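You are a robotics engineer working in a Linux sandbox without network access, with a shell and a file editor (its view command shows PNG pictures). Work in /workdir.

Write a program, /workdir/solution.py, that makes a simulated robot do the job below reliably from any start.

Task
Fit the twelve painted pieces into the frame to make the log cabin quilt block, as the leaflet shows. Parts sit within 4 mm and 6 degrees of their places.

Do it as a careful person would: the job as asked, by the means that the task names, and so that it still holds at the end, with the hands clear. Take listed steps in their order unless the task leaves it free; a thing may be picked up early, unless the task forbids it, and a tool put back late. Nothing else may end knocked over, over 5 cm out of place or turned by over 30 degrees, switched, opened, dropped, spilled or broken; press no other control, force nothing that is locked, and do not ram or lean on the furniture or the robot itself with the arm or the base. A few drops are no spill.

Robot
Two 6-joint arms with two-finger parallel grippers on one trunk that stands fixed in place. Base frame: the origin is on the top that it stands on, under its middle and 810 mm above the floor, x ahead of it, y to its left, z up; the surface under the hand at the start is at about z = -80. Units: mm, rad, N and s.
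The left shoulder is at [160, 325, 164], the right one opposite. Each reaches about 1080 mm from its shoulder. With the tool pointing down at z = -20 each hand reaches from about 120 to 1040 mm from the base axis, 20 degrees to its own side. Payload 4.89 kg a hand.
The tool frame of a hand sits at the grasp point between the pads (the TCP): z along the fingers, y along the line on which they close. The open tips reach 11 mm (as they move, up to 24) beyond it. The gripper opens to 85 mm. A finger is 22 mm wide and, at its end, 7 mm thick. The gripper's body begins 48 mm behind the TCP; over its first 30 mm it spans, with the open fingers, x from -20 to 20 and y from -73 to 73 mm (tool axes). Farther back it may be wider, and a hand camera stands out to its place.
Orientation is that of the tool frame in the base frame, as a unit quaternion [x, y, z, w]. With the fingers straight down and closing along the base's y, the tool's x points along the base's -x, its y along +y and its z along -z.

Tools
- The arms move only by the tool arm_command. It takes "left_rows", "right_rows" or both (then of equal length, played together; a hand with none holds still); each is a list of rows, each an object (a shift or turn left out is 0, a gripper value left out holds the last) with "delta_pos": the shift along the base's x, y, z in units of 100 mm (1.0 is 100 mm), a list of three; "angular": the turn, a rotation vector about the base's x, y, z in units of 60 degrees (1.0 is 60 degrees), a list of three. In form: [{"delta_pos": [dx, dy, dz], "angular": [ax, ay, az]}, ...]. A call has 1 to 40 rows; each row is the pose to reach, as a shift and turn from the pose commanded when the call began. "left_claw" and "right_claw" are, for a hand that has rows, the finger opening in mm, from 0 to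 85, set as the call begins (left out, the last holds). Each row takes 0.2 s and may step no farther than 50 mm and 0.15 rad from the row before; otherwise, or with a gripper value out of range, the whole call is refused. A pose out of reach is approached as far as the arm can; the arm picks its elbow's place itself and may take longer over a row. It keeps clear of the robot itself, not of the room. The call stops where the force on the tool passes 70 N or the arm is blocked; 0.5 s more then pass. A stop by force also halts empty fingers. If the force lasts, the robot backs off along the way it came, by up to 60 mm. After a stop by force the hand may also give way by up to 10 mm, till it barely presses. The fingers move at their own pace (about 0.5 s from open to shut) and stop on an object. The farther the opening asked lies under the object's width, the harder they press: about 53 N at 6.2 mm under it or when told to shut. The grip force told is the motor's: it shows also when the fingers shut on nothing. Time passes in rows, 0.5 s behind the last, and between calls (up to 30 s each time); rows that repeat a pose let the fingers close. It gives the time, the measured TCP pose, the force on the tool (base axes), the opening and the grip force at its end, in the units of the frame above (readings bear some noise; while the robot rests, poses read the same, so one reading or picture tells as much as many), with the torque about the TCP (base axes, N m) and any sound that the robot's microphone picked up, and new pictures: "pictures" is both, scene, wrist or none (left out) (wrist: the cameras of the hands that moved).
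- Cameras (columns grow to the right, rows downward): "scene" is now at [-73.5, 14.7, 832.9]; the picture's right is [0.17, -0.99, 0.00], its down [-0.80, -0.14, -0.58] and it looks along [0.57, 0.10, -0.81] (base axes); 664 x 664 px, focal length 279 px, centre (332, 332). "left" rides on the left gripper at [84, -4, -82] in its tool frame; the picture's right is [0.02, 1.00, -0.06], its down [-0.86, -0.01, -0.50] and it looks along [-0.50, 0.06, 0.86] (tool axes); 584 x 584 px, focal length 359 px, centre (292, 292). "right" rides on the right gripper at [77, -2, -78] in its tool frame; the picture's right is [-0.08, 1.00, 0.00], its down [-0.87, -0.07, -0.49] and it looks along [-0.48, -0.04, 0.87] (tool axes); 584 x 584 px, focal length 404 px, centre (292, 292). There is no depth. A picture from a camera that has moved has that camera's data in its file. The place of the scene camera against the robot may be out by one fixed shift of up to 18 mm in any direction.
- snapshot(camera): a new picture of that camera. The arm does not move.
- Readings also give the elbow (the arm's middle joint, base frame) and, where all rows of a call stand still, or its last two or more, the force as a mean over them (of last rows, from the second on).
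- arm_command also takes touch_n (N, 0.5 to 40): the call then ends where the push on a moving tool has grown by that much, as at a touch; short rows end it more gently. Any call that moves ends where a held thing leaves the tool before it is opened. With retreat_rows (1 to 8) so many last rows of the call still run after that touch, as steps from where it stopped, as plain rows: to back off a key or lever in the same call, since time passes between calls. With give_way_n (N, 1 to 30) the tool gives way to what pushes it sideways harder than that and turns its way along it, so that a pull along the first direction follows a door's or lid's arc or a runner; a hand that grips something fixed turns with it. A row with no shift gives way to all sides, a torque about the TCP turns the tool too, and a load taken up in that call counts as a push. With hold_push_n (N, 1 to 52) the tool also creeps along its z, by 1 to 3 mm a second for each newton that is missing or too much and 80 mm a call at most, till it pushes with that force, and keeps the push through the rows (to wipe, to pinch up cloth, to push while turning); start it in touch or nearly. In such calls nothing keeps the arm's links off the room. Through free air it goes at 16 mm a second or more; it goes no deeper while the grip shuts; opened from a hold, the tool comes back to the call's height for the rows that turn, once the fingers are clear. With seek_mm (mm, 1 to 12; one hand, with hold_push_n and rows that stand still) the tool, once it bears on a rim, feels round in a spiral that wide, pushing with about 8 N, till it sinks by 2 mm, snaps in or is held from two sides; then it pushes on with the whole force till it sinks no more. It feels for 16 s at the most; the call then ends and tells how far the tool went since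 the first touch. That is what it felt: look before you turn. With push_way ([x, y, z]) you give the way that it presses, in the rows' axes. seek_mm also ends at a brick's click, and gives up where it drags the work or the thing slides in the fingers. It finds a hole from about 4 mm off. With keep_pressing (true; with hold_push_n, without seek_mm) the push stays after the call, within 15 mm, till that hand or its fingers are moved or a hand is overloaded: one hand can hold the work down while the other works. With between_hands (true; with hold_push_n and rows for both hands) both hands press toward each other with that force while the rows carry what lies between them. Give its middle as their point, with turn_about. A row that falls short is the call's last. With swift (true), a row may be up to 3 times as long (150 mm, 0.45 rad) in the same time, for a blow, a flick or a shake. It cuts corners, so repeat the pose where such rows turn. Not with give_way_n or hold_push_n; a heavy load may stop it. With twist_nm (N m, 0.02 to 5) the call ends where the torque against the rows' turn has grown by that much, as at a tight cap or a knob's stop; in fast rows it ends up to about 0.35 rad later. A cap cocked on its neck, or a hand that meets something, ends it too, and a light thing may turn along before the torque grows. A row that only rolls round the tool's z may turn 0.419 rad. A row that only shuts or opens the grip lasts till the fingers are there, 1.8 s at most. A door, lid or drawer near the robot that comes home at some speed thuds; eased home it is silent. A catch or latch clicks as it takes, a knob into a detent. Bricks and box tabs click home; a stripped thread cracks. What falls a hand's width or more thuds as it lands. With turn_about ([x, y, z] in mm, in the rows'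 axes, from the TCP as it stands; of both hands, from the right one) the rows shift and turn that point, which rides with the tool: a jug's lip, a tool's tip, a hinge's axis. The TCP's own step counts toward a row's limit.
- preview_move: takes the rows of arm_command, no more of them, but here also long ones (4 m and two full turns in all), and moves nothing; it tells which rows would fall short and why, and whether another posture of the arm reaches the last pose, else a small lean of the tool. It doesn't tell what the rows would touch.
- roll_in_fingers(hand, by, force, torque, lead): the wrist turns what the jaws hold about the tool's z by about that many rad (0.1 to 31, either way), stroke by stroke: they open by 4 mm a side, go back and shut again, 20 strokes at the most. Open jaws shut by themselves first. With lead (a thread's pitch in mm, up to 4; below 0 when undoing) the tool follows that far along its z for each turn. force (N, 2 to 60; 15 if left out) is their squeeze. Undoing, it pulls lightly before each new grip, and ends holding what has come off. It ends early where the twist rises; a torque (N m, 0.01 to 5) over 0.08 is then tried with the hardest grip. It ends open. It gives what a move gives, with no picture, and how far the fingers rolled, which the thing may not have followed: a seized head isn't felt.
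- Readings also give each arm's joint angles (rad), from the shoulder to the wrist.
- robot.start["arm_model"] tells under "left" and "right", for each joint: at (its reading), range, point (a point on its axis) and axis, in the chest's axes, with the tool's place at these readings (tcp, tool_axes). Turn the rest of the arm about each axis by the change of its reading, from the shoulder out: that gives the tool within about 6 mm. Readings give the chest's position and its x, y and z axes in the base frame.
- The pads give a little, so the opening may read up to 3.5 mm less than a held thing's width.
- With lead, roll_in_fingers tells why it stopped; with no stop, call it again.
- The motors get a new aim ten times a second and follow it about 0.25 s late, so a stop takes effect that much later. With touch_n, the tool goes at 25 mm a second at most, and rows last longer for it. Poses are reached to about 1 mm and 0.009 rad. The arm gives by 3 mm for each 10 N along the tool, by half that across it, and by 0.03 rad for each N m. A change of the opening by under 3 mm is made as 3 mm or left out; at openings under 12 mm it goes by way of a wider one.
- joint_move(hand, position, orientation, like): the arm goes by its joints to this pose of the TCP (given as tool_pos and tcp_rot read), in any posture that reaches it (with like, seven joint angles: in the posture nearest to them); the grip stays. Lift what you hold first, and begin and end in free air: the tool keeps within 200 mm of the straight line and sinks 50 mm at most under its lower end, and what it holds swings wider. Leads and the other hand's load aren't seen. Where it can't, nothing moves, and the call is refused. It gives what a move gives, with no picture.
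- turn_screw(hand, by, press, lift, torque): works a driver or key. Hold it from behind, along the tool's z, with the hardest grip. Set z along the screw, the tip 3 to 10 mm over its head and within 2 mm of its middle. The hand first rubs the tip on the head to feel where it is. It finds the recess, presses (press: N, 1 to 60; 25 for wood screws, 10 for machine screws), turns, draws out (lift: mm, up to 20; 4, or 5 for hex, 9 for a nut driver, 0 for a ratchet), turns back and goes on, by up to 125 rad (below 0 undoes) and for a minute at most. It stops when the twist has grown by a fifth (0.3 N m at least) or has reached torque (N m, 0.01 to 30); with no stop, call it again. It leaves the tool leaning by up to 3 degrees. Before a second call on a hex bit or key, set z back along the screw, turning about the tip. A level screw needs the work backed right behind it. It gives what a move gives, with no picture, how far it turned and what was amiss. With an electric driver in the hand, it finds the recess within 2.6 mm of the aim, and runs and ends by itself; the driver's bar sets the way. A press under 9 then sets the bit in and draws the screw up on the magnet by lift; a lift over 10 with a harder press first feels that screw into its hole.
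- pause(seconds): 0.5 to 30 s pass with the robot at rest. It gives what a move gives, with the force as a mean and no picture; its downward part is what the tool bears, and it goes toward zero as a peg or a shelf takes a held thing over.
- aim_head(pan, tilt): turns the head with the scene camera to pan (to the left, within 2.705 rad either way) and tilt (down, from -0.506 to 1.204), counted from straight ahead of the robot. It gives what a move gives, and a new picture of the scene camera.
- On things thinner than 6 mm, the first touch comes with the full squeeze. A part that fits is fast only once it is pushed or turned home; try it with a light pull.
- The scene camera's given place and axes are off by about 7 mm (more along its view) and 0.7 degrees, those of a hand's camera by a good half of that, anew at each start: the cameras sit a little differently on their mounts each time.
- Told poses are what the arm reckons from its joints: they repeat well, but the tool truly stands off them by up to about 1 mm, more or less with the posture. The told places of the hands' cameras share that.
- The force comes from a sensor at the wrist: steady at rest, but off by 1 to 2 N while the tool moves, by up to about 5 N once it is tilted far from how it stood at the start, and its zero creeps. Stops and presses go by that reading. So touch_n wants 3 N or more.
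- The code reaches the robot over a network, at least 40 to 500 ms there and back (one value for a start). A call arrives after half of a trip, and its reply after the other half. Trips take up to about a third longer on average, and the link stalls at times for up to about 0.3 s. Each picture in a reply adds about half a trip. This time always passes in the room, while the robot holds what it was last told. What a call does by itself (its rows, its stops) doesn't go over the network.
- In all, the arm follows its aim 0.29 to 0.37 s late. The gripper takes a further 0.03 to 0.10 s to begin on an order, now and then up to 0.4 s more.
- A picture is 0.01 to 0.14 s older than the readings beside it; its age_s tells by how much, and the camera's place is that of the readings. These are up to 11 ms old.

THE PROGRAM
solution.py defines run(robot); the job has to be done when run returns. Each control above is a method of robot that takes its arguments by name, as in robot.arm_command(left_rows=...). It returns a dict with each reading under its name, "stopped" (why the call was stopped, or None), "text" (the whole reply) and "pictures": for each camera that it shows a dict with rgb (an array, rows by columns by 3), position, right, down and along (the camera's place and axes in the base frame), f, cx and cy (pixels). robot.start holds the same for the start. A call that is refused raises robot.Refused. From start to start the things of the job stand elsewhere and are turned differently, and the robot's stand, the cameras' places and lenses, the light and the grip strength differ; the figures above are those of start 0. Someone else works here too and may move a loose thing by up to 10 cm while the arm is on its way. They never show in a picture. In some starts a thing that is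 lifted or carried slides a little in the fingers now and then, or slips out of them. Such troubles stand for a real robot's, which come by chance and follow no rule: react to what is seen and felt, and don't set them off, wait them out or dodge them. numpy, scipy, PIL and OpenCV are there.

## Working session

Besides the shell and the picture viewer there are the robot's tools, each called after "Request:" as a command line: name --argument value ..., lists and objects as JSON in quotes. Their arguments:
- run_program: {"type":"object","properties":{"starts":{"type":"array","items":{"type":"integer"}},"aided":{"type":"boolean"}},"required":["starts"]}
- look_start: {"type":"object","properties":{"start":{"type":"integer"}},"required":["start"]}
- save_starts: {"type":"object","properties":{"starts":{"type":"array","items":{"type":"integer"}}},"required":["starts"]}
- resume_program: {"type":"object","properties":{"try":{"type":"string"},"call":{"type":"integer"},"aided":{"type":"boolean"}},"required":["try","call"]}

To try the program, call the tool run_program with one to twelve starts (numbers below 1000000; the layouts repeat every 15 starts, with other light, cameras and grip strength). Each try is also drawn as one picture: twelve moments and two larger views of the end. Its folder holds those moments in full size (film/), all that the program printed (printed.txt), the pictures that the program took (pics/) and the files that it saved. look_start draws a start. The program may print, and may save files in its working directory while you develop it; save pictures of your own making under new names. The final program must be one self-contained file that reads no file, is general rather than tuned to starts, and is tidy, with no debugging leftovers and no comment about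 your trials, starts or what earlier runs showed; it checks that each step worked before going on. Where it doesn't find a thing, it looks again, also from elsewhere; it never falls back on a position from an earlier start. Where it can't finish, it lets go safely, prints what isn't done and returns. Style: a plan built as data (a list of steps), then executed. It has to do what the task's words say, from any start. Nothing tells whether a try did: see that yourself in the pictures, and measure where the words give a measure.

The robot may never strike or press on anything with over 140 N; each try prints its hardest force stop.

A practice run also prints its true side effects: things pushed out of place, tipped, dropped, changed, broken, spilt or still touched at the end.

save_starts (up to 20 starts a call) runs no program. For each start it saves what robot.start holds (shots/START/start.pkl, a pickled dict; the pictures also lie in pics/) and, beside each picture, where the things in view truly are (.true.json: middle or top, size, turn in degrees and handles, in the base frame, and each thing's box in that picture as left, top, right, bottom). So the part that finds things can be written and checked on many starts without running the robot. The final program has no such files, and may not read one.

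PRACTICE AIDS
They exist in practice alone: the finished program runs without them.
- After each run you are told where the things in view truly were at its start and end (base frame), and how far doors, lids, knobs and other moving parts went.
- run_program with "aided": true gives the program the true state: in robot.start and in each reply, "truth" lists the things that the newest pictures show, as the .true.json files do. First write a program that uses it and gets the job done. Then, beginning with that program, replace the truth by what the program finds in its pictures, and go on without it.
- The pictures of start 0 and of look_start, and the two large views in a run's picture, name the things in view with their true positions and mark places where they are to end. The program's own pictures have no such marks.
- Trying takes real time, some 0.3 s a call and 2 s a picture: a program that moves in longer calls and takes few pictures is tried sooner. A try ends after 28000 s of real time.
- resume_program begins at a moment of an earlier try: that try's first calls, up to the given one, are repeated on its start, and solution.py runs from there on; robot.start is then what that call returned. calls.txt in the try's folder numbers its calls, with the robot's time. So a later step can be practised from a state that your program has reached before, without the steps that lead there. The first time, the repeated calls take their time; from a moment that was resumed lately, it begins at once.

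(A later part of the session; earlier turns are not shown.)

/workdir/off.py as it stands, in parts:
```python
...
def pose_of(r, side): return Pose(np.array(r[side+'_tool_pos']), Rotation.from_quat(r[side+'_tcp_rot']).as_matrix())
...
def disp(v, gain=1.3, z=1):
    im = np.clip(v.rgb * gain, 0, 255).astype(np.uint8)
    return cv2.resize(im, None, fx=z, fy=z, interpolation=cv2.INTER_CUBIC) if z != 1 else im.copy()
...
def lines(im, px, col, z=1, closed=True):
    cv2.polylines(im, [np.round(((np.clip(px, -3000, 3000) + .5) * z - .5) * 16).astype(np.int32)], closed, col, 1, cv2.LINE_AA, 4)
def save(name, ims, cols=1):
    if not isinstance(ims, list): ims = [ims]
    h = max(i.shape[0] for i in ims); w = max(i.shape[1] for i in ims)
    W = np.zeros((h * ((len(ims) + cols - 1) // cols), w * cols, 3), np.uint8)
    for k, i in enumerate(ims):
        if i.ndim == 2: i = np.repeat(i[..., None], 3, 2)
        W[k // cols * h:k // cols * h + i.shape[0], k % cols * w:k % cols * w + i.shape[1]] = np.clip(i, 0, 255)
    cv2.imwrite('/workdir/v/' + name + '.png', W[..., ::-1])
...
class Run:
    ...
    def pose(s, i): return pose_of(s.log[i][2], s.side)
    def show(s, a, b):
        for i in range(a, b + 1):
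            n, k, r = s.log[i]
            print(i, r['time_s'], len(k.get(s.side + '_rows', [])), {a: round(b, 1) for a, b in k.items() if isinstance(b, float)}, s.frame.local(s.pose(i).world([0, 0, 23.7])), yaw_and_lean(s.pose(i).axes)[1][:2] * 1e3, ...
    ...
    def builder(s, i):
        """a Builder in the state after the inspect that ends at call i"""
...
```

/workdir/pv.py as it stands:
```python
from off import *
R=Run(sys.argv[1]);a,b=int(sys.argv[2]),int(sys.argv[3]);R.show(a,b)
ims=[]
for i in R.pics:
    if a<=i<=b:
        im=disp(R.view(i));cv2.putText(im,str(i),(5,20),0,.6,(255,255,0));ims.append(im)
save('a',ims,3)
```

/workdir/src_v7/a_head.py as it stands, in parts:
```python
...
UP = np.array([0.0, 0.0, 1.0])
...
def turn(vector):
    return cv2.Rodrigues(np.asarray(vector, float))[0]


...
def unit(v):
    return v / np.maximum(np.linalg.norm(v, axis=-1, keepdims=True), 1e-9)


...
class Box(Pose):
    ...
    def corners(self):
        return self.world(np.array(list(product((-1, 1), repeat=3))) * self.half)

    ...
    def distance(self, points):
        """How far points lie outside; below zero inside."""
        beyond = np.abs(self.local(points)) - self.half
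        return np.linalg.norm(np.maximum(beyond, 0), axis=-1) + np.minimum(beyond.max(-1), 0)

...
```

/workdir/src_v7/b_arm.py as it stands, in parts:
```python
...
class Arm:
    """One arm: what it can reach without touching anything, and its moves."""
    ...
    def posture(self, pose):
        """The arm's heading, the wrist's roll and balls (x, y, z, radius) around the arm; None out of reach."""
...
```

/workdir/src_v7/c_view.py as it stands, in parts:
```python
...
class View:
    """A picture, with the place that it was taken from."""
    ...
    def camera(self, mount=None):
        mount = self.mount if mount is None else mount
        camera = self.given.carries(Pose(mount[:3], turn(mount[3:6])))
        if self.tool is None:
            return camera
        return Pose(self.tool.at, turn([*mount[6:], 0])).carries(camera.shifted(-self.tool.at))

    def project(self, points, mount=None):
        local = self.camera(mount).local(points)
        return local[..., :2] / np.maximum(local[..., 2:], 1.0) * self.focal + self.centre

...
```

```bash
cd /workdir && cat src/e_things.py
```

```text
# ---------------------------------------------------------------- the table, the leaflet and the pieces

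LEAFLET_SLOPE, LEAFLET_ASPECT = np.pi / 3, 0.72
LOOSE = [5, 5, 4, 0.08, 0.08, 0.1]          # how far a fit may shift and turn a box that lies anyhow,
FLAT = [3, 3, 0.1, 0.002, 0.002, 0.05]      # and one that can only have slid


def table_tint(frame, views):
    """The table's blueness and greenness, taken from around the frame."""
    square = np.array([heading(angle) for angle in np.arange(0, 2 * np.pi, 0.03)])
    square /= np.abs(square).max(1, keepdims=True)
    points = frame.point(np.vstack([square * (JIG_OUT + gap) for gap in (10, 30, 50)]) + TABLE_TOP * UP)
    return np.median(np.vstack([view.colour(points)[view.shows(points)] for view in views]) @ TINT, axis=0)


def bareness(views, tint, points):
    """For each point, the count of pictures that show bare table there, less those that show something else."""
    total = 0.0
    for view in views:
        off = np.linalg.norm(sample(view.tint, view.project(points)) - tint, axis=-1)
        total = total + view.shows(points) * np.clip((0.045 - off) / 0.015, -1, 1)
    return total


class Table:
    """The table as the first pictures show it, and what borders on it. pieces: the boxes that lay on it then."""

    def __init__(self, frame, views, tint, pieces):
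        self.views, self.tint, self.pieces = views, tint, pieces
        grid = level_grid(frame.at, 560, 8, frame.level(TABLE_TOP))
        labels, _ = ndimage.label(ndimage.binary_opening(bareness(views, tint, grid) > 0, iterations=2))
        around = labels[(np.abs(frame.local(grid)).max(-1) < 200) & (labels > 0)]
        bare = grid[np.isin(labels, around)]
        self.edges = ConvexHull(bare[:, :2]).equations

        def beyond(side, top):
            """All that lies past the table's edge on one side of the frame, up to a height."""
            way = frame.axes[:, :2] @ side
            edge = frame.at * [1, 1, 0] + way * ((bare - frame.at) @ way).max() + top * UP
            return Box(edge + FAR * (way - UP), frame.axes, np.full(3, FAR))

        self.slab = frame.box([0, 0, TABLE_TOP - FAR], np.full(3, FAR))
        self.wall = beyond(NORTH, FAR)
        self.stand = beyond(max(SIDES, key=lambda side: frame.local(np.zeros(3))[:2] @ side), 0.0)    # the robot's

    def from_edge(self, point):
        return -(point[..., :2] @ self.edges[:, :2].T + self.edges[:, 2]).max(-1)

    def is_free(self, points):
        """Whether nothing but pieces was seen at these points."""
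        free = bareness(self.views, self.tint, points) > 0
        for box in self.pieces:
            free |= box.distance(points) < 20
        return free.mean() > 0.97 and self.from_edge(points).min() > 15


def find_leaflet(frame, views):
    """The leaning leaflet north of the frame, as a box that takes in its stand."""
    def card(distance, yaw):
        axes = frame.axes @ turn(yaw * UP) @ turn([LEAFLET_SLOPE, 0, 0])
        return Pose(frame.world([0, distance, TABLE_TOP + 5]), axes)

    def paper(cards, xs, ys):
        """From -1 to 1, how plainly each card is paler at these heights than the table in front of it."""
        spots = np.array([[[[x, y, 0], [x, -min(y, 12), 0]] for y in ys] for x in xs])
        points, total = np.array([card.world(spots) for card in cards]), 0.0
        for view in views:
            paleness = sample(0.1 * view.log.mean(-1) - view.tint[..., 1], view.project(points))
            step = paleness[..., 0] - paleness[..., 1]
            total = total + view.shows(points).all(-1) * np.clip((step - 0.03) / 0.015, -1, 1)
        return np.clip(total, -1, 1).mean(-1)

    cards = [card(*place) for place in product(np.arange(140, 340, 4.0), np.arange(-0.4, 0.4, 0.02))]
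    best = cards[paper(cards, np.arange(-150, 151, 20.0), [2, 5, 9, 14]).mean(1).argmax()]
    xs = np.arange(-400, 400, 2.0)
    total = np.cumsum(paper([best], xs, [4, 7, 10, 13, 16, 20])[0])
    length = xs[None] - xs[:, None]
    cover = (total[None] - total[:, None]) * (length > 360) * (length < 480)
    left, right = xs[list(np.unravel_index(cover.argmax(), cover.shape))] + [0, 2]
    DEBUG('leaflet', cover.max())
    if cover.max() < 80:
        raise Trouble("the leaflet doesn't show")
    half = np.array([1, LEAFLET_ASPECT, 0.5]) * (right - left) / 2
    return Box(best.world([(left + right) / 2, half[1], -half[2]]), best.axes, half)


def box_edges(box, view, others=()):
    """The points in view on a box's upper and lower edges, in its own axes, with their tangents and edge numbers."""
    eye = view.camera().at
    points, tangents, numbers = [], [], []
    for number, (axis, sign, level) in enumerate(product((0, 1), (-1, 1), (1, -1))):
        if level > 0 or sign * box.local(eye)[axis] > box.half[axis]:
            count = int(np.sqrt(box.half[1 - axis]) * (2.2 if level > 0 else 1.1))
            row = np.full((count, 3), float(level))
            row[:, axis], row[:, 1 - axis] = sign, np.linspace(-1, 1, count) * (1 - 3.5 / box.half[1 - axis])
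            points.append(row * (box.half - BEVEL))
            tangents += [np.cross(level * UP, sign * np.eye(3)[axis])] * count
            numbers += [number] * count
    points = np.vstack(points)
    shown = view.shows(box.world(points), others)
    return points[shown], np.array(tangents)[shown], np.array(numbers)[shown]


def fit_box(box, views, spread, reaches, others=()):
    """Fits a box to its edges. spread: how far it may shift along and turn about its own axes."""
    def moved(x):
        return box.carries(Box(x[:3], turn(x[3:]), box.half))

    def edges(x, view):
        trial = moved(x)
        points, tangents, _ = box_edges(trial, view, others)
        return points, trial.world(points), tangents @ trial.axes.T

    x, _ = fit_edges(views, edges, lambda x, view, keys: view.project(moved(x).world(keys)),
                     np.zeros(6), spread, reaches, others)
    return moved(x)


def support(box, view, others=()):
    """For a box's two ends and two flanks, the share of the outline that lies on an edge; NaN where it is hidden."""
    points, tangents, numbers = box_edges(box, view, others)
    if not len(points):
        return np.full(4, np.nan)
    pixels, normals, good = view.find_edges(box.world(points), tangents @ box.axes.T, 2.5, others)
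    misses = [np.abs(((pixels - view.project(box.world(points * [1, 1, z]))) * normals).sum(1)) for z in (1, -1)]
    hits = good * np.clip(1.5 - np.minimum(misses[0], misses[1] + 0.6) / 1.2, 0, 1)
    weights = np.where(numbers % 2, 0.6, 1.0)
    counts = np.bincount(numbers // 2, weights, 4)
    return np.where(counts >= 3, np.bincount(numbers // 2, weights * hits, 4) / np.maximum(counts, 1), np.nan)


def paint_of(tints, rgb):
    """From tints against the table's and from colours: True for blue paint, False for light paint, else None."""
    blueness, greenness = np.median(tints, axis=0)
    if np.percentile(tints[:, 0], 15) > 0.055 and greenness < -0.05:
        return True
    even = np.percentile(np.linalg.norm(tints - [blueness, greenness], axis=1), 85) < 0.08
    stands_out = np.hypot(blueness, greenness) > 0.033 or np.median(rgb) > 125
    if even and stands_out and -0.2 < blueness < 0.06 and -0.22 < greenness < 0.07:
        return False
    return None


def paint_on(box, view, tint):
    points = box.world(np.array(list(product(np.linspace(-0.75, 0.75, 12), (-0.5, 0, 0.5), [1]))) * box.half)
    pixels = view.project(points[view.shows(points)])
    return paint_of(sample(view.tint, pixels) - tint, sample(view.rgb, pixels)) if len(pixels) > 3 else None


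def patches(view, tint):
    """The outlines of the evenly coloured patches in a picture that may be paint."""
    def slope(image):
        return np.sqrt(sum(cv2.Sobel(image, -1, dx, 1 - dx) ** 2 for dx in (0, 1)).sum(-1))

    shading, hue = slope(cv2.GaussianBlur(view.log @ VIVID, (0, 0), 1.0)), slope(view.tint)
    masks = [shading < level * np.median(shading) for level in (3.5, 2, 6)] + [hue < 2.5 * np.median(hue)]
    masks.append(cv2.erode(view.tint[..., 0], np.ones((5, 5))) > tint[0] + 0.06)
    for mask in masks:
        _, labels, stats, _ = cv2.connectedComponentsWithStats(np.uint8(mask * view.past_gripper()), connectivity=4)
        for label in np.flatnonzero((stats[1:, 4] > 60) & (stats[1:, 4] < 60000)) + 1:
            left, top, width, height = stats[label, :4]
            window = np.s_[top - 2:top + height + 2, left - 2:left + width + 2]
            patch = labels[window] == label
            if paint_of(view.tint[window][patch] - tint, view.rgb[window][patch]) is not None:
                patch = cv2.dilate(np.uint8(patch), cv2.getStructuringElement(cv2.MORPH_ELLIPSE, (5, 5)))
                outlines, _ = cv2.findContours(patch, cv2.RETR_EXTERNAL, cv2.CHAIN_APPROX_SIMPLE)
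                yield outlines[0][:, 0] + [left - 2, top - 2]


def guess_boxes(view, outline, frame):
    """Boxes that a patch may be the top of, with or without the faces toward the camera."""
    eye = view.camera().at
    for foot, on_side in product((TABLE_TOP, -6, 1, 8, THICK), (False, True)):
        height = 2 * piece_half(1, frame.scale, on_side)[2]
        flat = np.float32(view.on_level(outline, frame.level(foot) + height)[:, :2])
        middle, size, angle = cv2.minAreaRect(flat)
        top = np.array([*middle, frame.level(foot) + height])
        if cv2.contourArea(flat) < 0.72 * np.prod(size) or not view.looks_down_on(top):
            return
        for quarter, units in product((0, 1), range(1, 8)):
            axes, half = turn(UP * np.radians(angle + 90 * quarter)), piece_half(units, frame.scale, on_side)
            ray = (top - eye) @ axes
            spare, slack = np.roll(size, quarter) - 2 * half[:2], 3 + 0.03 * half[:2]
            if (spare > -slack).all() and (spare < height * np.abs(ray[:2] / ray[2]) + slack).all():
                yield units, Box(top + axes @ [*(np.sign(ray[:2]) * np.maximum(spare, 0) / 2), -half[2]], axes, half)


def match(piece, box, views, tint, others=()):
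    """How well each picture shows this piece in this place, from 0 to 1; NaN where it shows too little of the place.

    One side of the box may be hidden, if another picture shows that side.
    """
    shares = np.reshape([support(box, view, others) for view in views], (-1, 4))
    hidden = np.isnan(shares)
    shares = np.where(hidden & (hidden.sum(1, keepdims=True) == 1), np.fmin.reduce(shares, initial=np.nan), shares)
    return (0.7 * shares.mean(1) + 0.3 * shares.min(1)) * [paint_on(box, view, tint) == piece.blue for view in views]


def candidates(view, frame, tint, known):
    """The pieces that one picture seems to show besides the known boxes, as (match, piece, box)."""
    kinds = {(piece.units, piece.blue): piece for piece in PIECES}
    found, known = [], list(known)
    for outline in patches(view, tint):
        behind = view.on_level(outline.mean(0), frame.level(TABLE_TOP))
        if np.abs(frame.local(behind)).max() > 520:
            continue
        for units, box in guess_boxes(view, outline, frame):
            if any(other.hides(view.camera().at, box.at) for other in known):
                continue
            on_table = box.at[2] - box.half[2] < frame.level(TABLE_TOP + 1)
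            box = fit_box(box, [view], [4, 4, 2, 0.01, 0.01, 0.1] if on_table else LOOSE, [4, 2.5, 1.5])
            piece = kinds.get((units, paint_on(box, view, tint)))
            merit = match(piece, box, [view], tint)[0] if piece else 0.0
            if merit > 0.65:
                found.append((merit, piece, box))
            if merit > 0.95 and on_table:
                known.append(replace(box, half=box.half + 30 * UP))
    return found


def leaning_boxes(piece, view, outline, frame):
    """Boxes at any tilt for a piece, if a patch is one of its long faces."""
    hull = cv2.convexHull(np.float32(outline))
    if len(hull) < 4:
        return
    corners = (cv2.approxPolyN(hull, 4).reshape(4, 2) - view.centre) / view.focal
    for seen, on_side in product((corners, np.roll(corners, 1, axis=0)), (False, True)):
        half = piece_half(piece.units, frame.scale, on_side)
        face = np.array([[-1, -1, 0], [-1, 1, 0], [1, 1, 0], [1, -1, 0]]) * half
        _, *answers = cv2.solvePnPGeneric(face, seen, np.eye(3), None, flags=cv2.SOLVEPNP_IPPE)
        for vector, at, error in zip(*answers):
            if error * view.focal < 1.5:
                top = view.camera().carries(Box(at.ravel(), turn(vector), half))
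                box = top.shifted(-half[2] * top.axes[:, 2])
                if TABLE_TOP - 6 < frame.local(box.corners())[:, 2].min() < 1.5 * THICK and box.tilt < 1.0:
                    yield upright(box)


def propped_boxes(piece, view, outline, frame):
    """Boxes for a piece that lies partly on the block, if a side of a patch is its lower end."""
    half = piece_half(piece.units, frame.scale)
    corners = cv2.approxPolyDP(np.float32(outline), 2.5, True)[:, 0]
    for foot, rise in product((TABLE_TOP, 0, RIM_TOP, THICK), (0, 7, 14, 21, 28)):
        pitch = np.arcsin(min(rise / half[0] / 2, 0.7))
        points = view.on_level(corners, frame.level(foot + THICK * np.cos(pitch)))
        for a, b in zip(points, np.roll(points, 1, axis=0)):
            if abs(np.linalg.norm(b - a) - 2 * half[1]) < 2.5 and foot + rise < 30 and frame.spans(a) == (foot >= 0):
                axes = turn(UP * (bearing(b - a) - np.pi / 2)) @ turn([0, -pitch, 0])
                box = Box((a + b) / 2 + axes @ (half * [1, 0, -1]), axes, half)
                if frame.spans(box.corners()):
                    yield box


def upright(box):
    """The same box with its z axis through the face that is turned up most."""
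    if box.axes[2, 2] >= abs(box.axes[2, 1]):
        return box
    return replace(box, half=box.half[[0, 2, 1]]).turned([-np.sign(box.axes[2, 1]) * np.pi / 2, 0, 0])


def overlap(box, other):
    spine = box.world(np.linspace(-1, 1, 15)[:, None] * [box.half[0] - 6, 0, 0])
    return other.distance(spine).min() < 3


def weigh(guesses, views, frame, tint, others):
    """Fits guessed (piece, box) to all the pictures. Gives (merit, piece, box, count of pictures that agree)."""
    tried, weighed = [], []
    for piece, box in guesses:
        alike = [b for p, b in tried if p == piece and b.half[2] == box.half[2]]
        if any(np.abs(b.distance(box.corners())).max() < 2 for b in alike):
            continue
        facing = [view for view in views if view.looks_down_on(box.top) and view.shows(box.corners()).any()]
        showing = [view for view in facing if paint_on(box, view, tint) == piece.blue]
        fitted = fit_box(box, showing, LOOSE, [6, 4, 2.5, 1.5], others)
        tried += [(piece, box), (piece, fitted)]
        matches = match(piece, fitted, facing, tint, others)
        aloft = abs(fitted.corners()[:, 2].min() - frame.level(TABLE_TOP)) > 5
        resting = at_rest(fitted, frame)
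        merit = np.nansum(np.maximum(matches - 0.6, -0.25)) - 0.05 * aloft - 0.1 * (resting is fitted)
        weighed.append((merit, piece, resting, (matches > 0.65).sum()))
    return weighed


def find_pieces(views, frame, tint, leaflet, expected, seated, wanted=None):
    """The loose pieces in these pictures, as {piece: (box, count of pictures that agree)}.

    expected: where pieces were last seen. seated: those that are in their slots. wanted: a piece to look harder for.
    """
    others = [leaflet, *seated.values(), *frame.solids()[:5]]
    guesses = [guess for view in views for guess in candidates(view, frame, tint, [leaflet, *seated.values()])]
    guesses = [(piece, box) for _, piece, box in sorted(guesses, key=lambda guess: -guess[0]) if piece not in seated]
    weighed = weigh([*expected.items(), *guesses], views, frame, tint, others)
    if wanted and not any(piece == wanted and merit > 0.55 for merit, piece, *_ in weighed):
        guesses = [(wanted, box) for view in views for outline in patches(view, tint)
                   for guess in (leaning_boxes, propped_boxes) for box in guess(wanted, view, outline, frame)
                   if paint_on(box, view, tint) == wanted.blue]
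        weighed += weigh(guesses, views, frame, tint, others)
    found = {}
    for merit, piece, box, agreeing in sorted(weighed, key=lambda entry: -entry[0]):
        taken = [*others[1:], *(other for other, _ in found.values())]
        if merit > 0.1 and piece not in found and not any(overlap(box, other) for other in taken):
            found[piece] = box, agreeing
    return found


def follow_piece(piece, box, views, tint, others):
    """Where pictures show a piece that lay in the block, or None. The seam at one of its ends may not show."""
    box = fit_box(box, views, FLAT, [5, 3, 2, 1.5], others)
    shares = np.nan_to_num(np.fmax.reduce([support(box, view, others) for view in views]), nan=0.61)
    repainted = any(paint_on(box, view, tint) == (not piece.blue) for view in views)
    return box if shares[:2].max() > 0.6 and shares[2:].mean() > 0.6 and not repainted else None


def at_rest(box, frame):
    """The box laid exactly flat, if it is seen lying about flat on the table, in the frame or on the block."""
    inside = np.abs(frame.local(box.at)[:2]).max() < RIM_IN * frame.scale
    level = box.half[0] * abs(box.axes[2, 0]) < 1.5 and box.tilt < 0.13
    for foot in (0, THICK) if inside else (TABLE_TOP,):
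        flat = box.flat_on(frame.level(foot))
        if level and abs(box.at[2] - flat.at[2]) < (1.8 if inside else 3):
            return flat
    return box


def misfit(box, slot):
    """How far a box is shifted along a slot's axes, and the angle by which it is turned or tilted against it."""
    seen = slot.sees(box)
    period = np.pi if box.half[0] > 1.5 * box.half[1] else np.pi / 2
    return seen.at, np.hypot(wrap(bearing(seen.axes[:, 0]), period), seen.tilt)


def is_seated(box, slot):
    (along, out, up), angle = misfit(box, slot)
    level = not box.on_side and abs(up) < 1 and box.tilt < 0.01
    return level and abs(along) < 2.5 and -2.8 < out < 2.2 and np.hypot(along, out) < 3.1 and angle < 0.05


def is_near(box, slot):
    """Whether a piece lies so that pushes can bring it home. One that leans sideways on the rim would jam."""
    shift, angle = misfit(box, slot)
    low = slot.local(box.corners())[:, 2].max() < slot.half[2] + 11 and abs(box.axes[2, 1]) < 0.16
    return not box.on_side and low and (np.abs(shift) < [10, 11, 6]).all() and angle < 0.35


def held_piece(box, view):
    """Where the hand camera shows a piece that is gripped across and may have slid between the pads."""
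    def merit(fit):
        return np.nan_to_num(support(fit, view)[:2], nan=0.7).sum() - 0.2 * min(np.linalg.norm(fit.at - box.at), 3)

    quarter = UP * np.pi / 2 * (abs(box.axes[:, 0] @ view.tool.axes[:, 0]) < 0.5)
    box = box.turned(quarter)
    starts = [box.shifted(box.axes @ [along, 0, down]) for along, down in product((0, -4, 4, -8, 8), (0, -1, -2, -3))]
    best = max((fit_box(start, [view], [1, 1, 0.2, 0.001, 0.001, 0.01], [8, 5, 3, 2]) for start in starts), key=merit)
    DEBUG('held', support(best, view))
    return best.turned(-quarter)
```

```bash
cd /workdir && cat > t74.py <<'E'
from off import *
R=Run('031_start103')
R.show(96,110)
b=R.builder(97); arm=b.arm
names=['upper']*8+['elbow']*3+['fore']*12+['knuckle']*5+['wrist']*4+['hand']*6+['cam']*2+['body']*4+['fing']*3
for i in range(97,108):
    p=R.pose(i); sw,roll,balls=arm.posture(p)
    out=[]
    for nm,box in zip(['slab','block','stand','wall','leaflet'],arm.furniture+[arm.leaflet]):
        d=box.distance(balls[:,:3])-balls[:,3]
        if nm!='leaflet': d[np.linalg.norm(balls[:,:3]-p.at,axis=1)<=80]=1e9
        out.append(f'{nm} {d.min():.0f} {names[d.argmin()]}')
    print(i,p.at,out, R.log[i][2]['right_joint angles'])
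print(R.log[103][2]['text'])
for i in (0,97,107,len(R.log)-1):
    for t in R.log[i][2].get('truth') or []:
        if not t['name'].startswith('painted'): print(i,t)
print(arm.leaflet, arm.leaflet.corners())
E
python3 t74.py; ls runs/031_start103 runs/031_start103/film
```

```text
96 287.4 10 {'right_claw': 0.0} [-299.99  137.42  120.02] [ 5.25 -3.53] [-0.1, -0.1, -0.6] 0.0 17.2  *
97 289.9 6 {'right_claw': 0.0} [-270.18  255.23  120.32] [ 0. -0.] [-0.1, -0.1, -0.9] 0.0 17.7  *
98 293.1 6 {} [-288.13  196.66   59.28] [ 40.79 168.49] [-0.4, -0.2, -0.4] 0.0 16.6  
99 294.7 4 {'right_claw': 33.0} [-287.83  196.56   24.38] [ 40.95 168.43] [-0.3, 0.0, -0.5] 32.8 0.0  *
100 298.6 15 {'touch_n': 4.0} [-283.9   195.55   -5.22] [ 40.95 168.43] [-0.6, -0.2, -0.5] 32.8 0.0  
101 300.6 4 {'right_claw': 18.8} [-283.9   195.55   -5.02] [ 40.95 168.43] [-0.5, -0.3, -0.5] 22.7 17.2  
102 303.0 8 {} [-304.71  192.68   13.61] [ 88.33 157.1 ] [-0.4, 0.1, -0.7] 22.7 17.8  
103 305.7 10 {'touch_n': 4.0} [-305.36  192.57   -5.3 ] [ 87.83 155.17] [-0.4, 0.0, 0.3] 22.7 18.1 stopped in row 10 (right hand): the force on the tool changed by as mu 
104 307.5 4 {'right_claw': 32.7} [-305.46  192.57   -5.3 ] [ 87.83 155.17] [-0.4, 0.0, -0.2] 33.1 0.0  
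105 309.9 8 {} [-308.99  194.19   54.4 ] [ 87.83 155.17] [-0.2, 0.3, -0.8] 33.1 0.2  
106 311.7 5 {'right_claw': 0.0} [-311.1   132.5   120.02] [ 0. -0.] [-0.2, -0.3, -0.5] 0.0 18.3  *
107 313.9 6 {'right_claw': 0.0} [-303.15  253.71  119.72] [ 0. -0.] [-0.1, -0.1, -0.2] 0.0 17.5  *
108 317.2 5 {} [-319.4   198.77   65.52] [-1.44  2.43] [-0.1, -0.5, -0.6] 0.0 17.6  
109 318.8 4 {'right_claw': 33.0} [-319.32  199.23   30.22] [0.5  1.93] [-0.2, -0.3, 0.0] 32.8 0.1  *
110 322.8 15 {'touch_n': 4.0} [-319.52  199.22    0.92] [0.5  1.93] [-0.3, 0.0, -0.7] 32.8 0.1  
97 [ 880.2 -486.7   82. ] ['slab 157 upper', 'block 204 cam', 'stand 92 upper', 'wall 71 knuckle', 'leaflet 62 knuckle'] [-0.244, 0.904, 0.0, 0.934, 1.836, 1.571, 0.297]
98 [ 903.4 -429.5   20.6] ['slab 118 hand', 'block 167 cam', 'stand 92 upper', 'wall 111 knuckle', 'leaflet 47 knuckle'] [-0.173, 1.152, 0.0, 0.574, 1.553, 1.56, 0.07]
99 [ 903.1 -429.4  -14.3] ['slab 83 hand', 'block 142 cam', 'stand 92 upper', 'wall 111 knuckle', 'leaflet 28 knuckle'] [-0.175, 1.178, 0.0, 0.611, 1.616, 1.56, 0.072]
100 [ 899.2 -428.3  -43.9] ['slab 54 hand', 'block 120 cam', 'stand 92 upper', 'wall 112 knuckle', 'leaflet 17 knuckle'] [-0.173, 1.192, 0.0, 0.661, 1.681, 1.56, 0.072]
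101 [ 899.2 -428.3  -43.7] ['slab 54 hand', 'block 120 cam', 'stand 92 upper', 'wall 112 knuckle', 'leaflet 17 knuckle'] [-0.173, 1.192, 0.0, 0.661, 1.681, 1.56, 0.072]
102 [ 919.8 -427.   -25.1] ['slab 72 hand', 'block 145 cam', 'stand 92 upper', 'wall 103 knuckle', 'leaflet 30 fore'] [-0.182, 1.25, 0.0, 0.496, 1.576, 1.511, 0.321]
103 [ 920.4 -426.9  -44. ] ['slab 53 hand', 'block 134 cam', 'stand 92 upper', 'wall 103 knuckle', 'leaflet 22 fore'] [-0.182, 1.269, 0.0, 0.506, 1.606, 1.511, 0.323]
104 [ 920.5 -426.9  -44. ] ['slab 53 hand', 'block 134 cam', 'stand 92 upper', 'wall 103 knuckle', 'leaflet 22 fore'] [-0.182, 1.269, 0.0, 0.506, 1.606, 1.511, 0.323]
105 [ 924.  -428.6   15.7] ['slab 113 hand', 'block 175 cam', 'stand 92 upper', 'wall 102 knuckle', 'leaflet 49 fore'] [-0.182, 1.244, 0.0, 0.403, 1.478, 1.511, 0.321]
106 [ 923.8 -364.9   81.7] ['slab 157 upper', 'block 197 cam', 'stand 92 upper', 'wall 175 knuckle', 'leaflet 111 knuckle'] [-0.093, 1.04, 0.0, 0.672, 1.712, 1.571, 0.271]
107 [ 913.2 -485.9   81.4] ['slab 157 upper', 'block 219 cam', 'stand 92 upper', 'wall 71 knuckle', 'leaflet 64 knuckle'] [-0.234, 1.007, 0.0, 0.738, 1.744, 1.571, 0.122]
time_s: 305.7
left_tool_pos: [345.5, 200.3, 269.4]
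left_tcp_rot: [0.0, 1.0, 0.0, 0.0]
left_contact_force: [0.4, 0.4, 0.8]
left_ft_torque: [-0.05, 0.05, 0.02]
left_width: 85.3
left_finger_force: 0.0
left_joint angles: [0.276, -0.372, 0.0, 2.066, 1.695, 1.571, 0.276]
left_elbow: [-90.9, 454.9, 560.1]
right_tool_pos: [920.4, -426.9, -44.0]
right_tcp_rot: [0.25, 0.964, 0.023, -0.086]
right_contact_force: [-0.4, 0.0, 0.3]
right_ft_torque: [-0.04, 0.0, 0.0]
right_width: 22.7
right_finger_force: 18.1
right_joint angles: [-0.182, 1.269, 0.0, 0.506, 1.606, 1.511, 0.323]
right_elbow: [460.1, -486.0, 291.0]
right joints allow a turn about the tool's z of: [2.618, -3.316]
the right forearm leant on something, up to 7 N
chest position: [-0.0, 0.0, 163.9]
chest axes: [[1.0, 0.0, 0.0], [0.0, 1.0, 0.0], [0.0, 0.0, 1.0]]
head pan, tilt: [-0.497, 0.869]
stopped in row 10 (right hand): the force on the tool changed by as much as was asked; the commanded pose now lies on the row's line, as far along as the tool got
0 {'name': 'block leaflet', 'centre': [533.0, -552.0, 67.0], 'size': [448.0, 205.0, 283.0], 'yaw': 180.0, 'tilt': 0, 'foot_top_z': [-75.0, 208.0]}
0 {'name': 'block frame', 'centre': [617.0, -238.0, -58.0], 'size': [200.0, 225.0, 26.0], 'yaw': 179.0, 'tilt': 0, 'foot_top_z': [-71.0, -44.0]}
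97 {'name': 'raindrop guide', 'centre': [1156.0, -325.0, -62.0], 'size': [210.0, 103.0, 25.0], 'yaw': -9.0, 'tilt': 0, 'foot_top_z': [-75.0, -49.0]}
97 {'name': 'block leaflet', 'centre': [533.0, -552.0, 67.0], 'size': [448.0, 205.0, 283.0], 'yaw': 180.0, 'tilt': 0, 'foot_top_z': [-75.0, 208.0]}
97 {'name': 'block frame', 'centre': [616.0, -238.0, -58.0], 'size': [200.0, 225.0, 26.0], 'yaw': 179.0, 'tilt': 0, 'foot_top_z': [-71.0, -44.0]}
97 {'name': 'hoop knob', 'centre': [1162.0, -230.0, -62.0], 'size': [33.0, 33.0, 25.0], 'yaw': -1.0, 'tilt': 0, 'foot_top_z': [-75.0, -50.0]}
107 {'name': 'raindrop guide', 'centre': [1156.0, -325.0, -62.0], 'size': [210.0, 103.0, 25.0], 'yaw': -9.0, 'tilt': 0, 'foot_top_z': [-75.0, -49.0]}
107 {'name': 'hoop knob', 'centre': [1162.0, -230.0, -62.0], 'size': [33.0, 33.0, 25.0], 'yaw': -1.0, 'tilt': 0, 'foot_top_z': [-75.0, -50.0]}
107 {'name': 'block leaflet', 'centre': [533.0, -553.0, 67.0], 'size': [448.0, 205.0, 283.0], 'yaw': 180.0, 'tilt': 0, 'foot_top_z': [-75.0, 208.0]}
107 {'name': 'knob spacer', 'centre': [1084.0, -167.0, -70.0], 'size': [20.0, 20.0, 10.0], 'yaw': -1.0, 'tilt': 0, 'foot_top_z': [-75.0, -65.0]}
368 {'name': 'block frame', 'centre': [616.0, -239.0, -58.0], 'size': [200.0, 225.0, 26.0], 'yaw': 179.0, 'tilt': 0, 'foot_top_z': [-71.0, -44.0]}
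368 {'name': 'block leaflet', 'centre': [533.0, -553.0, 67.0], 'size': [448.0, 205.0, 283.0], 'yaw': 180.0, 'tilt': 0, 'foot_top_z': [-75.0, 208.0]}
Box(at=array([ 532.67, -627.77,   14.4 ]), axes=array([[-1.  , -0.  ,  0.  ],
       [ 0.  , -0.5 ,  0.87],
       [ 0.  ,  0.87,  0.5 ]]), half=array([226.  , 162.72, 113.  ])) [[ 758.6  -645.15 -183.02]
 [ 759.37 -449.43  -70.02]
 [ 757.97 -807.87   98.82]
 [ 758.73 -612.15  211.82]
 [ 306.61 -643.39 -183.02]
 [ 307.37 -447.67  -70.02]
 [ 305.97 -806.1    98.82]
 [ 306.73 -610.38  211.82]]
runs/031_start103:
calls.txt
debug.txt
film
film.png
log.pkl
pics
printed.txt
solution.py
state.pkl

runs/031_start103/film:
00_0s.png
01_39s.png
02_87s.png
03_134s.png
04_193s.png
05_265s.png
06_375s.png
07_520s.png
08_723s.png
09_847s.png
10_992s.png
11_1064s.png
```

```bash
cd /workdir && cat > t75.py <<'E'
from off import *
R=Run('031_start103')
b=R.builder(97); arm=b.arm
m=R.log[0][2]['arm_model']['right']
print({k:np.array(v).round(3).tolist() for k,v in m.items()})
print('links',arm.links,'offsets',arm.offsets,arm.hand_length, arm.base)
def fk(q):
    P=np.array(m['point'],float); A=np.array(m['axis'],float); tcp=np.array(m['tcp'],float)
    for j in range(7):
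        Rj=turn(A[j]*(q[j]-m['at'][j]))
        P[j+1:]=(P[j+1:]-P[j])@Rj.T+P[j]; A[j+1:]=A[j+1:]@Rj.T; tcp=(tcp-P[j])@Rj.T+P[j]
    c=np.array(R.log[0][2]['chest position'])
    return P+c,A,tcp+c
for i in (100,102,103,104):
    r=R.log[i][2]; P,A,t=fk(r['right_joint angles'])
    print(i,'elbow',r['right_elbow'],'tcp',t,r['right_tool_pos']); print(P)
    balls=arm.posture(R.pose(i))[2]
    print(np.c_[balls,arm.leaflet.distance(balls[:,:3])-balls[:,3]][[0,7,8,10,11,16,17,18,19,20,21,22,23,27]])
E
python3 t75.py
```

```text
Traceback (most recent call last):
  File "/workdir/t75.py", line 5, in <module>
    print({k:np.array(v).round(3).tolist() for k,v in m.items()})
             ~~~~~~~~~~~~~~~~~^^^
numpy._core._exceptions._UFuncOutputCastingError: Cannot cast ufunc 'multiply' output from dtype('float64') to dtype('bool') with casting rule 'same_kind'
```

View /workdir/runs/031_start103/film.png

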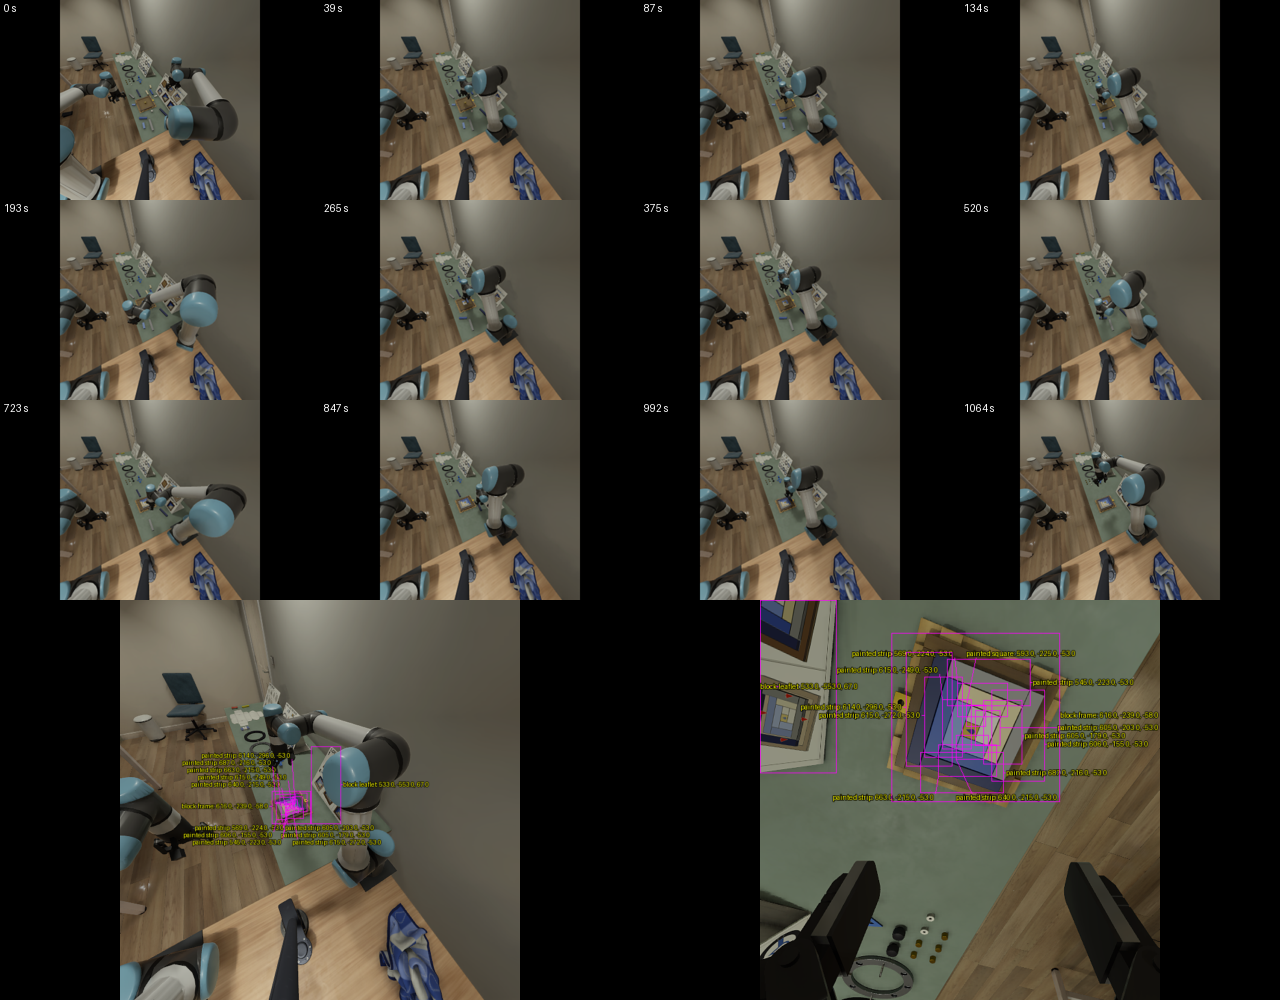

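```bash
cd /workdir && sed -i 's/^print({k:np.array(v).round(3).tolist() for k,v in m.items()})/print(m)/' t75.py && python3 t75.py
```

```text
{'at': [-0.53407, -0.42394, 0.0, 2.1101, 1.68599, 1.5708, -0.53547], 'range': [[-2.96706, 2.96706], [-1.65806, 1.95477], [0.0, 0.0], [0.03491, 2.86234], [-1.15192, 4.76475], [-2.96706, 2.96706], [-3.05433, 3.05433]], 'point': [[60.0, -420.0, 0.0], [130.2, -301.2, 0.0], [130.2, -301.2, 0.0], [-86.9, -325.0, 387.4], [248.3, -523.2, 342.3], [312.9, -413.9, 342.3], [399.0, -464.8, 242.3]], 'axis': [[0.0, 0.0, 1.0], [0.509, 0.8607, 0.0], [0.0, 0.0, 0.0], [0.509, 0.8607, 0.0], [-0.509, -0.8607, 0.0], [-0.8607, 0.509, 0.0002], [-0.0002, 0.0001, -1.0]], 'slides': [False, False, False, False, False, False, False], 'tcp': [398.9, -464.8, 100.2], 'tool_axes': [[-1.0, -0.0014, 0.0002], [-0.0014, 1.0, 0.0001], [-0.0002, 0.0001, -1.0]]}
links [np.float64(424.96701005490445), np.float64(391.99322934064634), np.float64(100.03437000000004)] offsets [np.float64(137.98296), np.float64(7.020459999999962), np.float64(133.97637000000003)] 242.07771000000002 [  60.  -420.   163.9]
100 elbow [450.0, -481.0, 321.1] tcp [ 899.52 -428.02  -43.71] [899.2, -428.3, -43.9]
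[[  60.   -420.    163.9 ]
 [  83.7  -284.06  163.9 ]
 [  83.7  -284.06  163.9 ]
 [ 450.14 -481.07  321.03]
 [ 821.04 -545.85  211.89]
 [ 842.86 -420.78  211.9 ]
 [ 923.29 -433.72   96.27]]
[[  83.82 -284.09  163.9    62.    279.69]
 [ 472.65 -352.23  321.25   62.    216.84]
 [ 448.84 -488.14  321.25   68.     96.48]
 [ 472.65 -352.23  321.25   68.    210.84]
 [ 450.05 -481.23  321.25   46.    123.71]
 [ 618.57 -510.76  271.49   46.     71.17]
 [ 652.27 -516.67  261.53   46.     61.18]
 [ 685.98 -522.58  251.58   46.     51.21]
 [ 719.68 -528.48  241.63   46.     41.23]
 [ 753.38 -534.39  231.67   46.     31.25]
 [ 787.09 -540.3   221.72   46.     26.89]
 [ 820.79 -546.2   211.77   46.     38.27]
 [ 816.11 -572.91  211.77   50.     16.64]
 [ 842.71 -421.15  211.77   50.    135.4 ]]
102 elbow [458.0, -486.2, 298.1] tcp [ 919.78 -427.25  -25.5 ] [919.8, -427.0, -25.1]
[[  60.   -420.    163.9 ]
 [  84.93 -284.28  163.9 ]
 [  84.93 -284.28  163.9 ]
 [ 457.88 -486.11  297.88]
 [ 837.53 -555.94  229.57]
 [ 860.47 -431.07  229.58]
 [ 941.92 -439.97  114.29]]
[[  84.87 -284.28  163.9    62.    278.89]
 [ 481.6  -356.97  297.75   62.    201.02]
 [ 456.73 -492.69  297.75   68.     78.2 ]
 [ 481.6  -356.97  297.75   68.    195.02]
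 [ 458.   -485.79  297.75   46.    105.84]
 [ 630.62 -517.42  266.97   46.     63.18]
 [ 665.15 -523.75  260.82   46.     54.74]
 [ 699.68 -530.07  254.66   46.     46.3 ]
 [ 734.2  -536.4   248.51   46.     37.86]
 [ 768.73 -542.72  242.35   46.     30.05]
 [ 803.25 -549.05  236.2    46.     34.29]
 [ 837.78 -555.38  230.04   46.     52.19]
 [ 832.89 -582.05  230.04   50.     32.08]
 [ 860.66 -430.5   230.04   50.    145.08]]
103 elbow [460.1, -486.0, 291.0] tcp [ 920.36 -427.36  -44.29] [920.4, -426.9, -44.0]
[[  60.   -420.    163.9 ]
 [  84.93 -284.28  163.9 ]
 [  84.93 -284.28  163.9 ]
 [ 460.31 -486.55  290.19]
 [ 837.85 -556.    210.72]
 [ 860.8  -431.13  210.73]
 [ 942.36 -440.05   95.52]]
[[  84.83 -284.27  163.9    62.    278.91]
 [ 483.89 -357.28  290.47   62.    197.12]
 [ 459.06 -493.01  290.47   68.     73.78]
 [ 483.89 -357.28  290.47   68.    191.12]
 [ 460.32 -486.1   290.47   46.    101.58]
 [ 631.95 -517.5   254.36   46.     56.81]
 [ 666.28 -523.78  247.14   46.     47.87]
 [ 700.61 -530.06  239.92   46.     38.94]
 [ 734.93 -536.34  232.7    46.     30.  ]
 [ 769.26 -542.63  225.47   46.     21.85]
 [ 803.59 -548.91  218.25   46.     27.28]
 [ 837.91 -555.19  211.03   46.     47.03]
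 [ 833.03 -581.86  211.03   50.     28.64]
 [ 860.76 -430.3   211.03   50.    137.22]]
104 elbow [460.0, -486.0, 290.1] tcp [ 920.36 -427.36  -44.29] [920.5, -426.9, -44.0]
[[  60.   -420.    163.9 ]
 [  84.93 -284.28  163.9 ]
 [  84.93 -284.28  163.9 ]
 [ 460.31 -486.55  290.19]
 [ 837.85 -556.    210.72]
 [ 860.8  -431.13  210.73]
 [ 942.36 -440.05   95.52]]
[[  84.83 -284.27  163.9    62.    278.92]
 [ 483.95 -357.28  290.28   62.    197.02]
 [ 459.12 -493.01  290.28   68.     73.67]
 [ 483.95 -357.28  290.28   68.    191.02]
 [ 460.38 -486.11  290.28   46.    101.48]
 [ 632.03 -517.51  254.25   46.     56.75]
 [ 666.36 -523.79  247.05   46.     47.83]
 [ 700.69 -530.07  239.85   46.     38.9 ]
 [ 735.02 -536.35  232.64   46.     29.98]
 [ 769.35 -542.63  225.44   46.     21.85]
 [ 803.68 -548.91  218.23   46.     27.33]
 [ 838.01 -555.19  211.03   46.     47.12]
 [ 833.13 -581.86  211.03   50.     28.73]
 [ 860.86 -430.3   211.03   50.    137.27]]
```

```bash
cd /workdir && cat > t76.py <<'E'
from off import *
R=Run('031_start103')
class Rb: start=R.log[0][2]
ims=[]
for i in (0,len(R.log)-1):
    r=R.log[i][2]; p=dict(r['pictures']['scene'])
    if 'rgb' not in p: p['rgb']=cv2.imdecode(p['png'],1)
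    v=View(p); z=4; im=disp(v,1.5,z)
    arm=Arm(Rb,'right'); rr=r if 'right_tool_pos' in r else R.log[i-1][2]
    balls=arm.posture(pose_of(rr,'right'))[2]
    px=v.project(balls[:,:3])
    for b,q in zip(balls,px):
        d=b[:3]-v.camera().at; n=unit(d); u=unit(np.cross(n,UP)); w=np.cross(n,u)
        ring=b[:3]+b[3]*np.array([np.cos(a)*u+np.sin(a)*w for a in np.arange(0,6.3,.2)])
        lines(im,v.project(ring),(255,255,0),z)
    c=(px[14:30].mean(0)*z).astype(int)
    ims.append(im[max(c[1]-330,0):c[1]+330,c[0]-330:c[0]+330]); ims.append(disp(v,1.5,z)[max(c[1]-330,0):c[1]+330,c[0]-330:c[0]+330])
save('a',ims,2)
E
python3 t76.py
```

```text
(no output)
```

View /workdir/v/a.png

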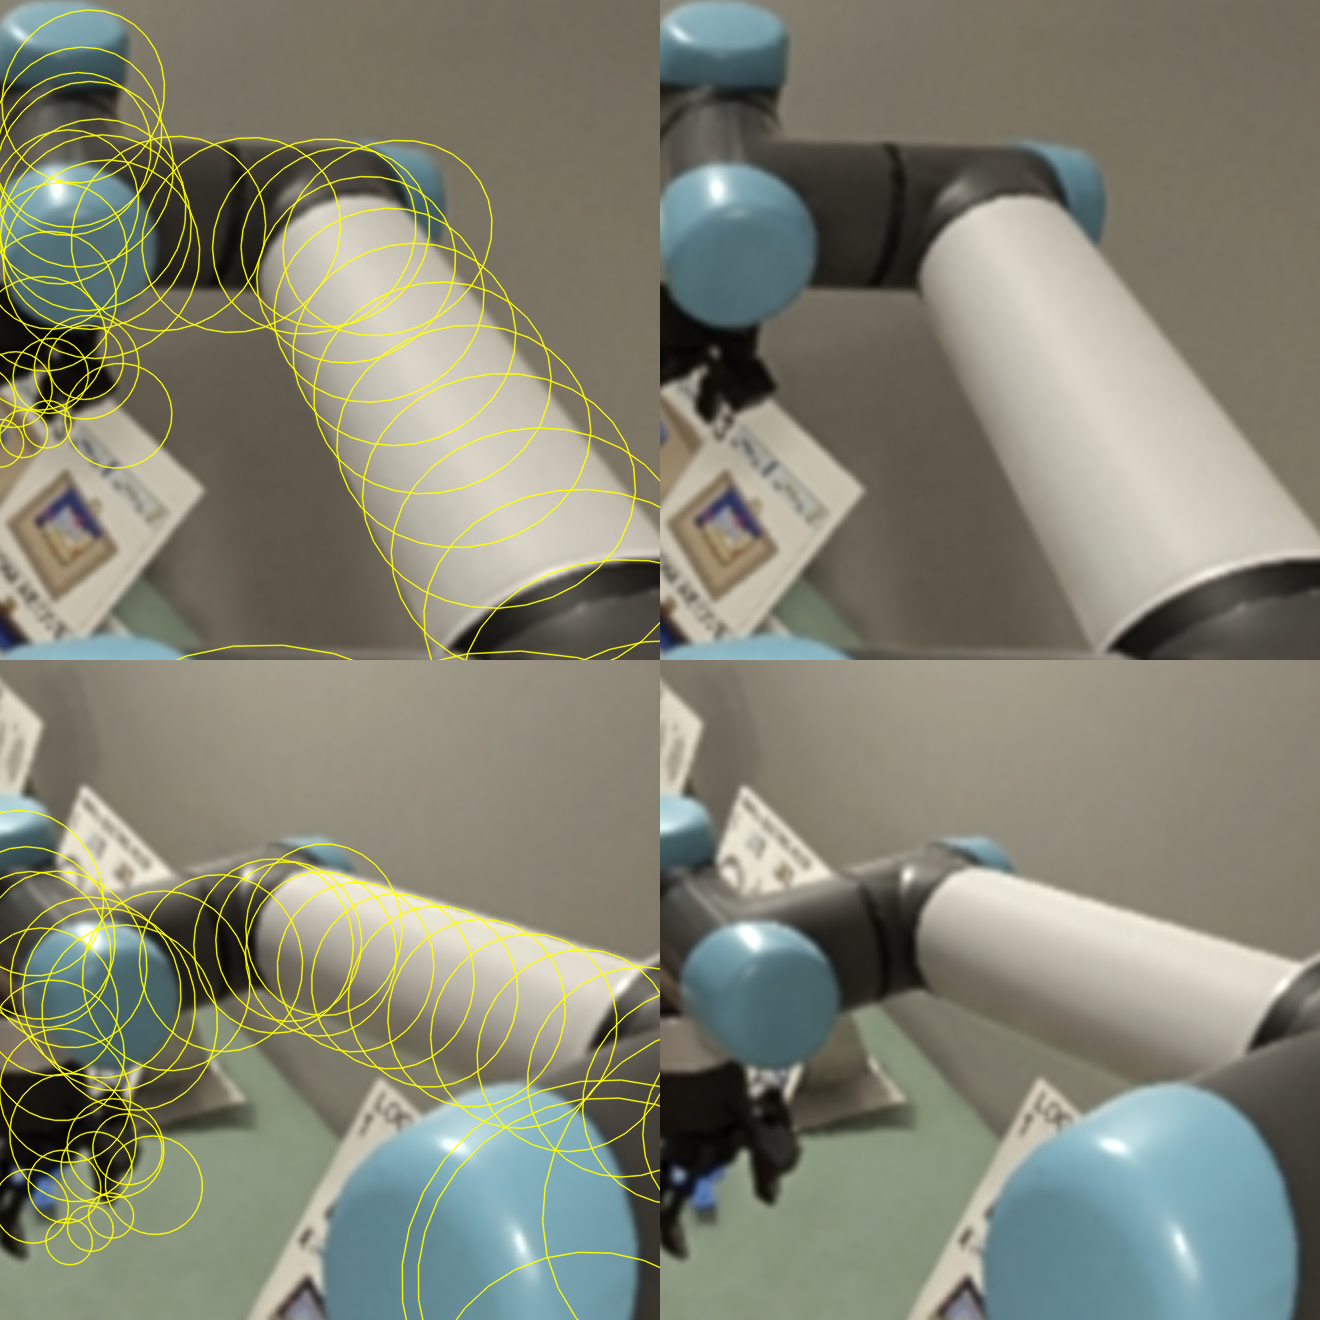

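```bash
cd /workdir && cat > t77.py <<'E'
from off import *
import json
R=Run('031_start103')
seen={}
for i,(n,k,r) in enumerate(R.log):
    for t in r.get('truth') or []:
        if not t['name'].startswith('painted'): seen.setdefault((t['name'],tuple(t['centre']),tuple(t['size']),t['yaw']),[]).append(i)
for k,v in sorted(seen.items()):
    if max(k[2])>100: print(k,v[0],v[-1])
E
python3 t77.py; python3 pv.py 031_start103 96 110 >/dev/null
```

```text
('block frame', (616.0, -239.0, -58.0), (200.0, 225.0, 26.0), 179.0) 295 368
('block frame', (616.0, -238.0, -58.0), (200.0, 225.0, 26.0), 179.0) 56 240
('block frame', (617.0, -239.0, -58.0), (200.0, 225.0, 26.0), 179.0) 256 294
('block frame', (617.0, -238.0, -58.0), (200.0, 225.0, 26.0), 179.0) 0 255
('block leaflet', (533.0, -553.0, 67.0), (448.0, 205.0, 283.0), 180.0) 107 368
('block leaflet', (533.0, -552.0, 67.0), (448.0, 205.0, 283.0), 180.0) 0 97
('raindrop guide', (1156.0, -325.0, -62.0), (210.0, 103.0, 25.0), -9.0) 96 334
```

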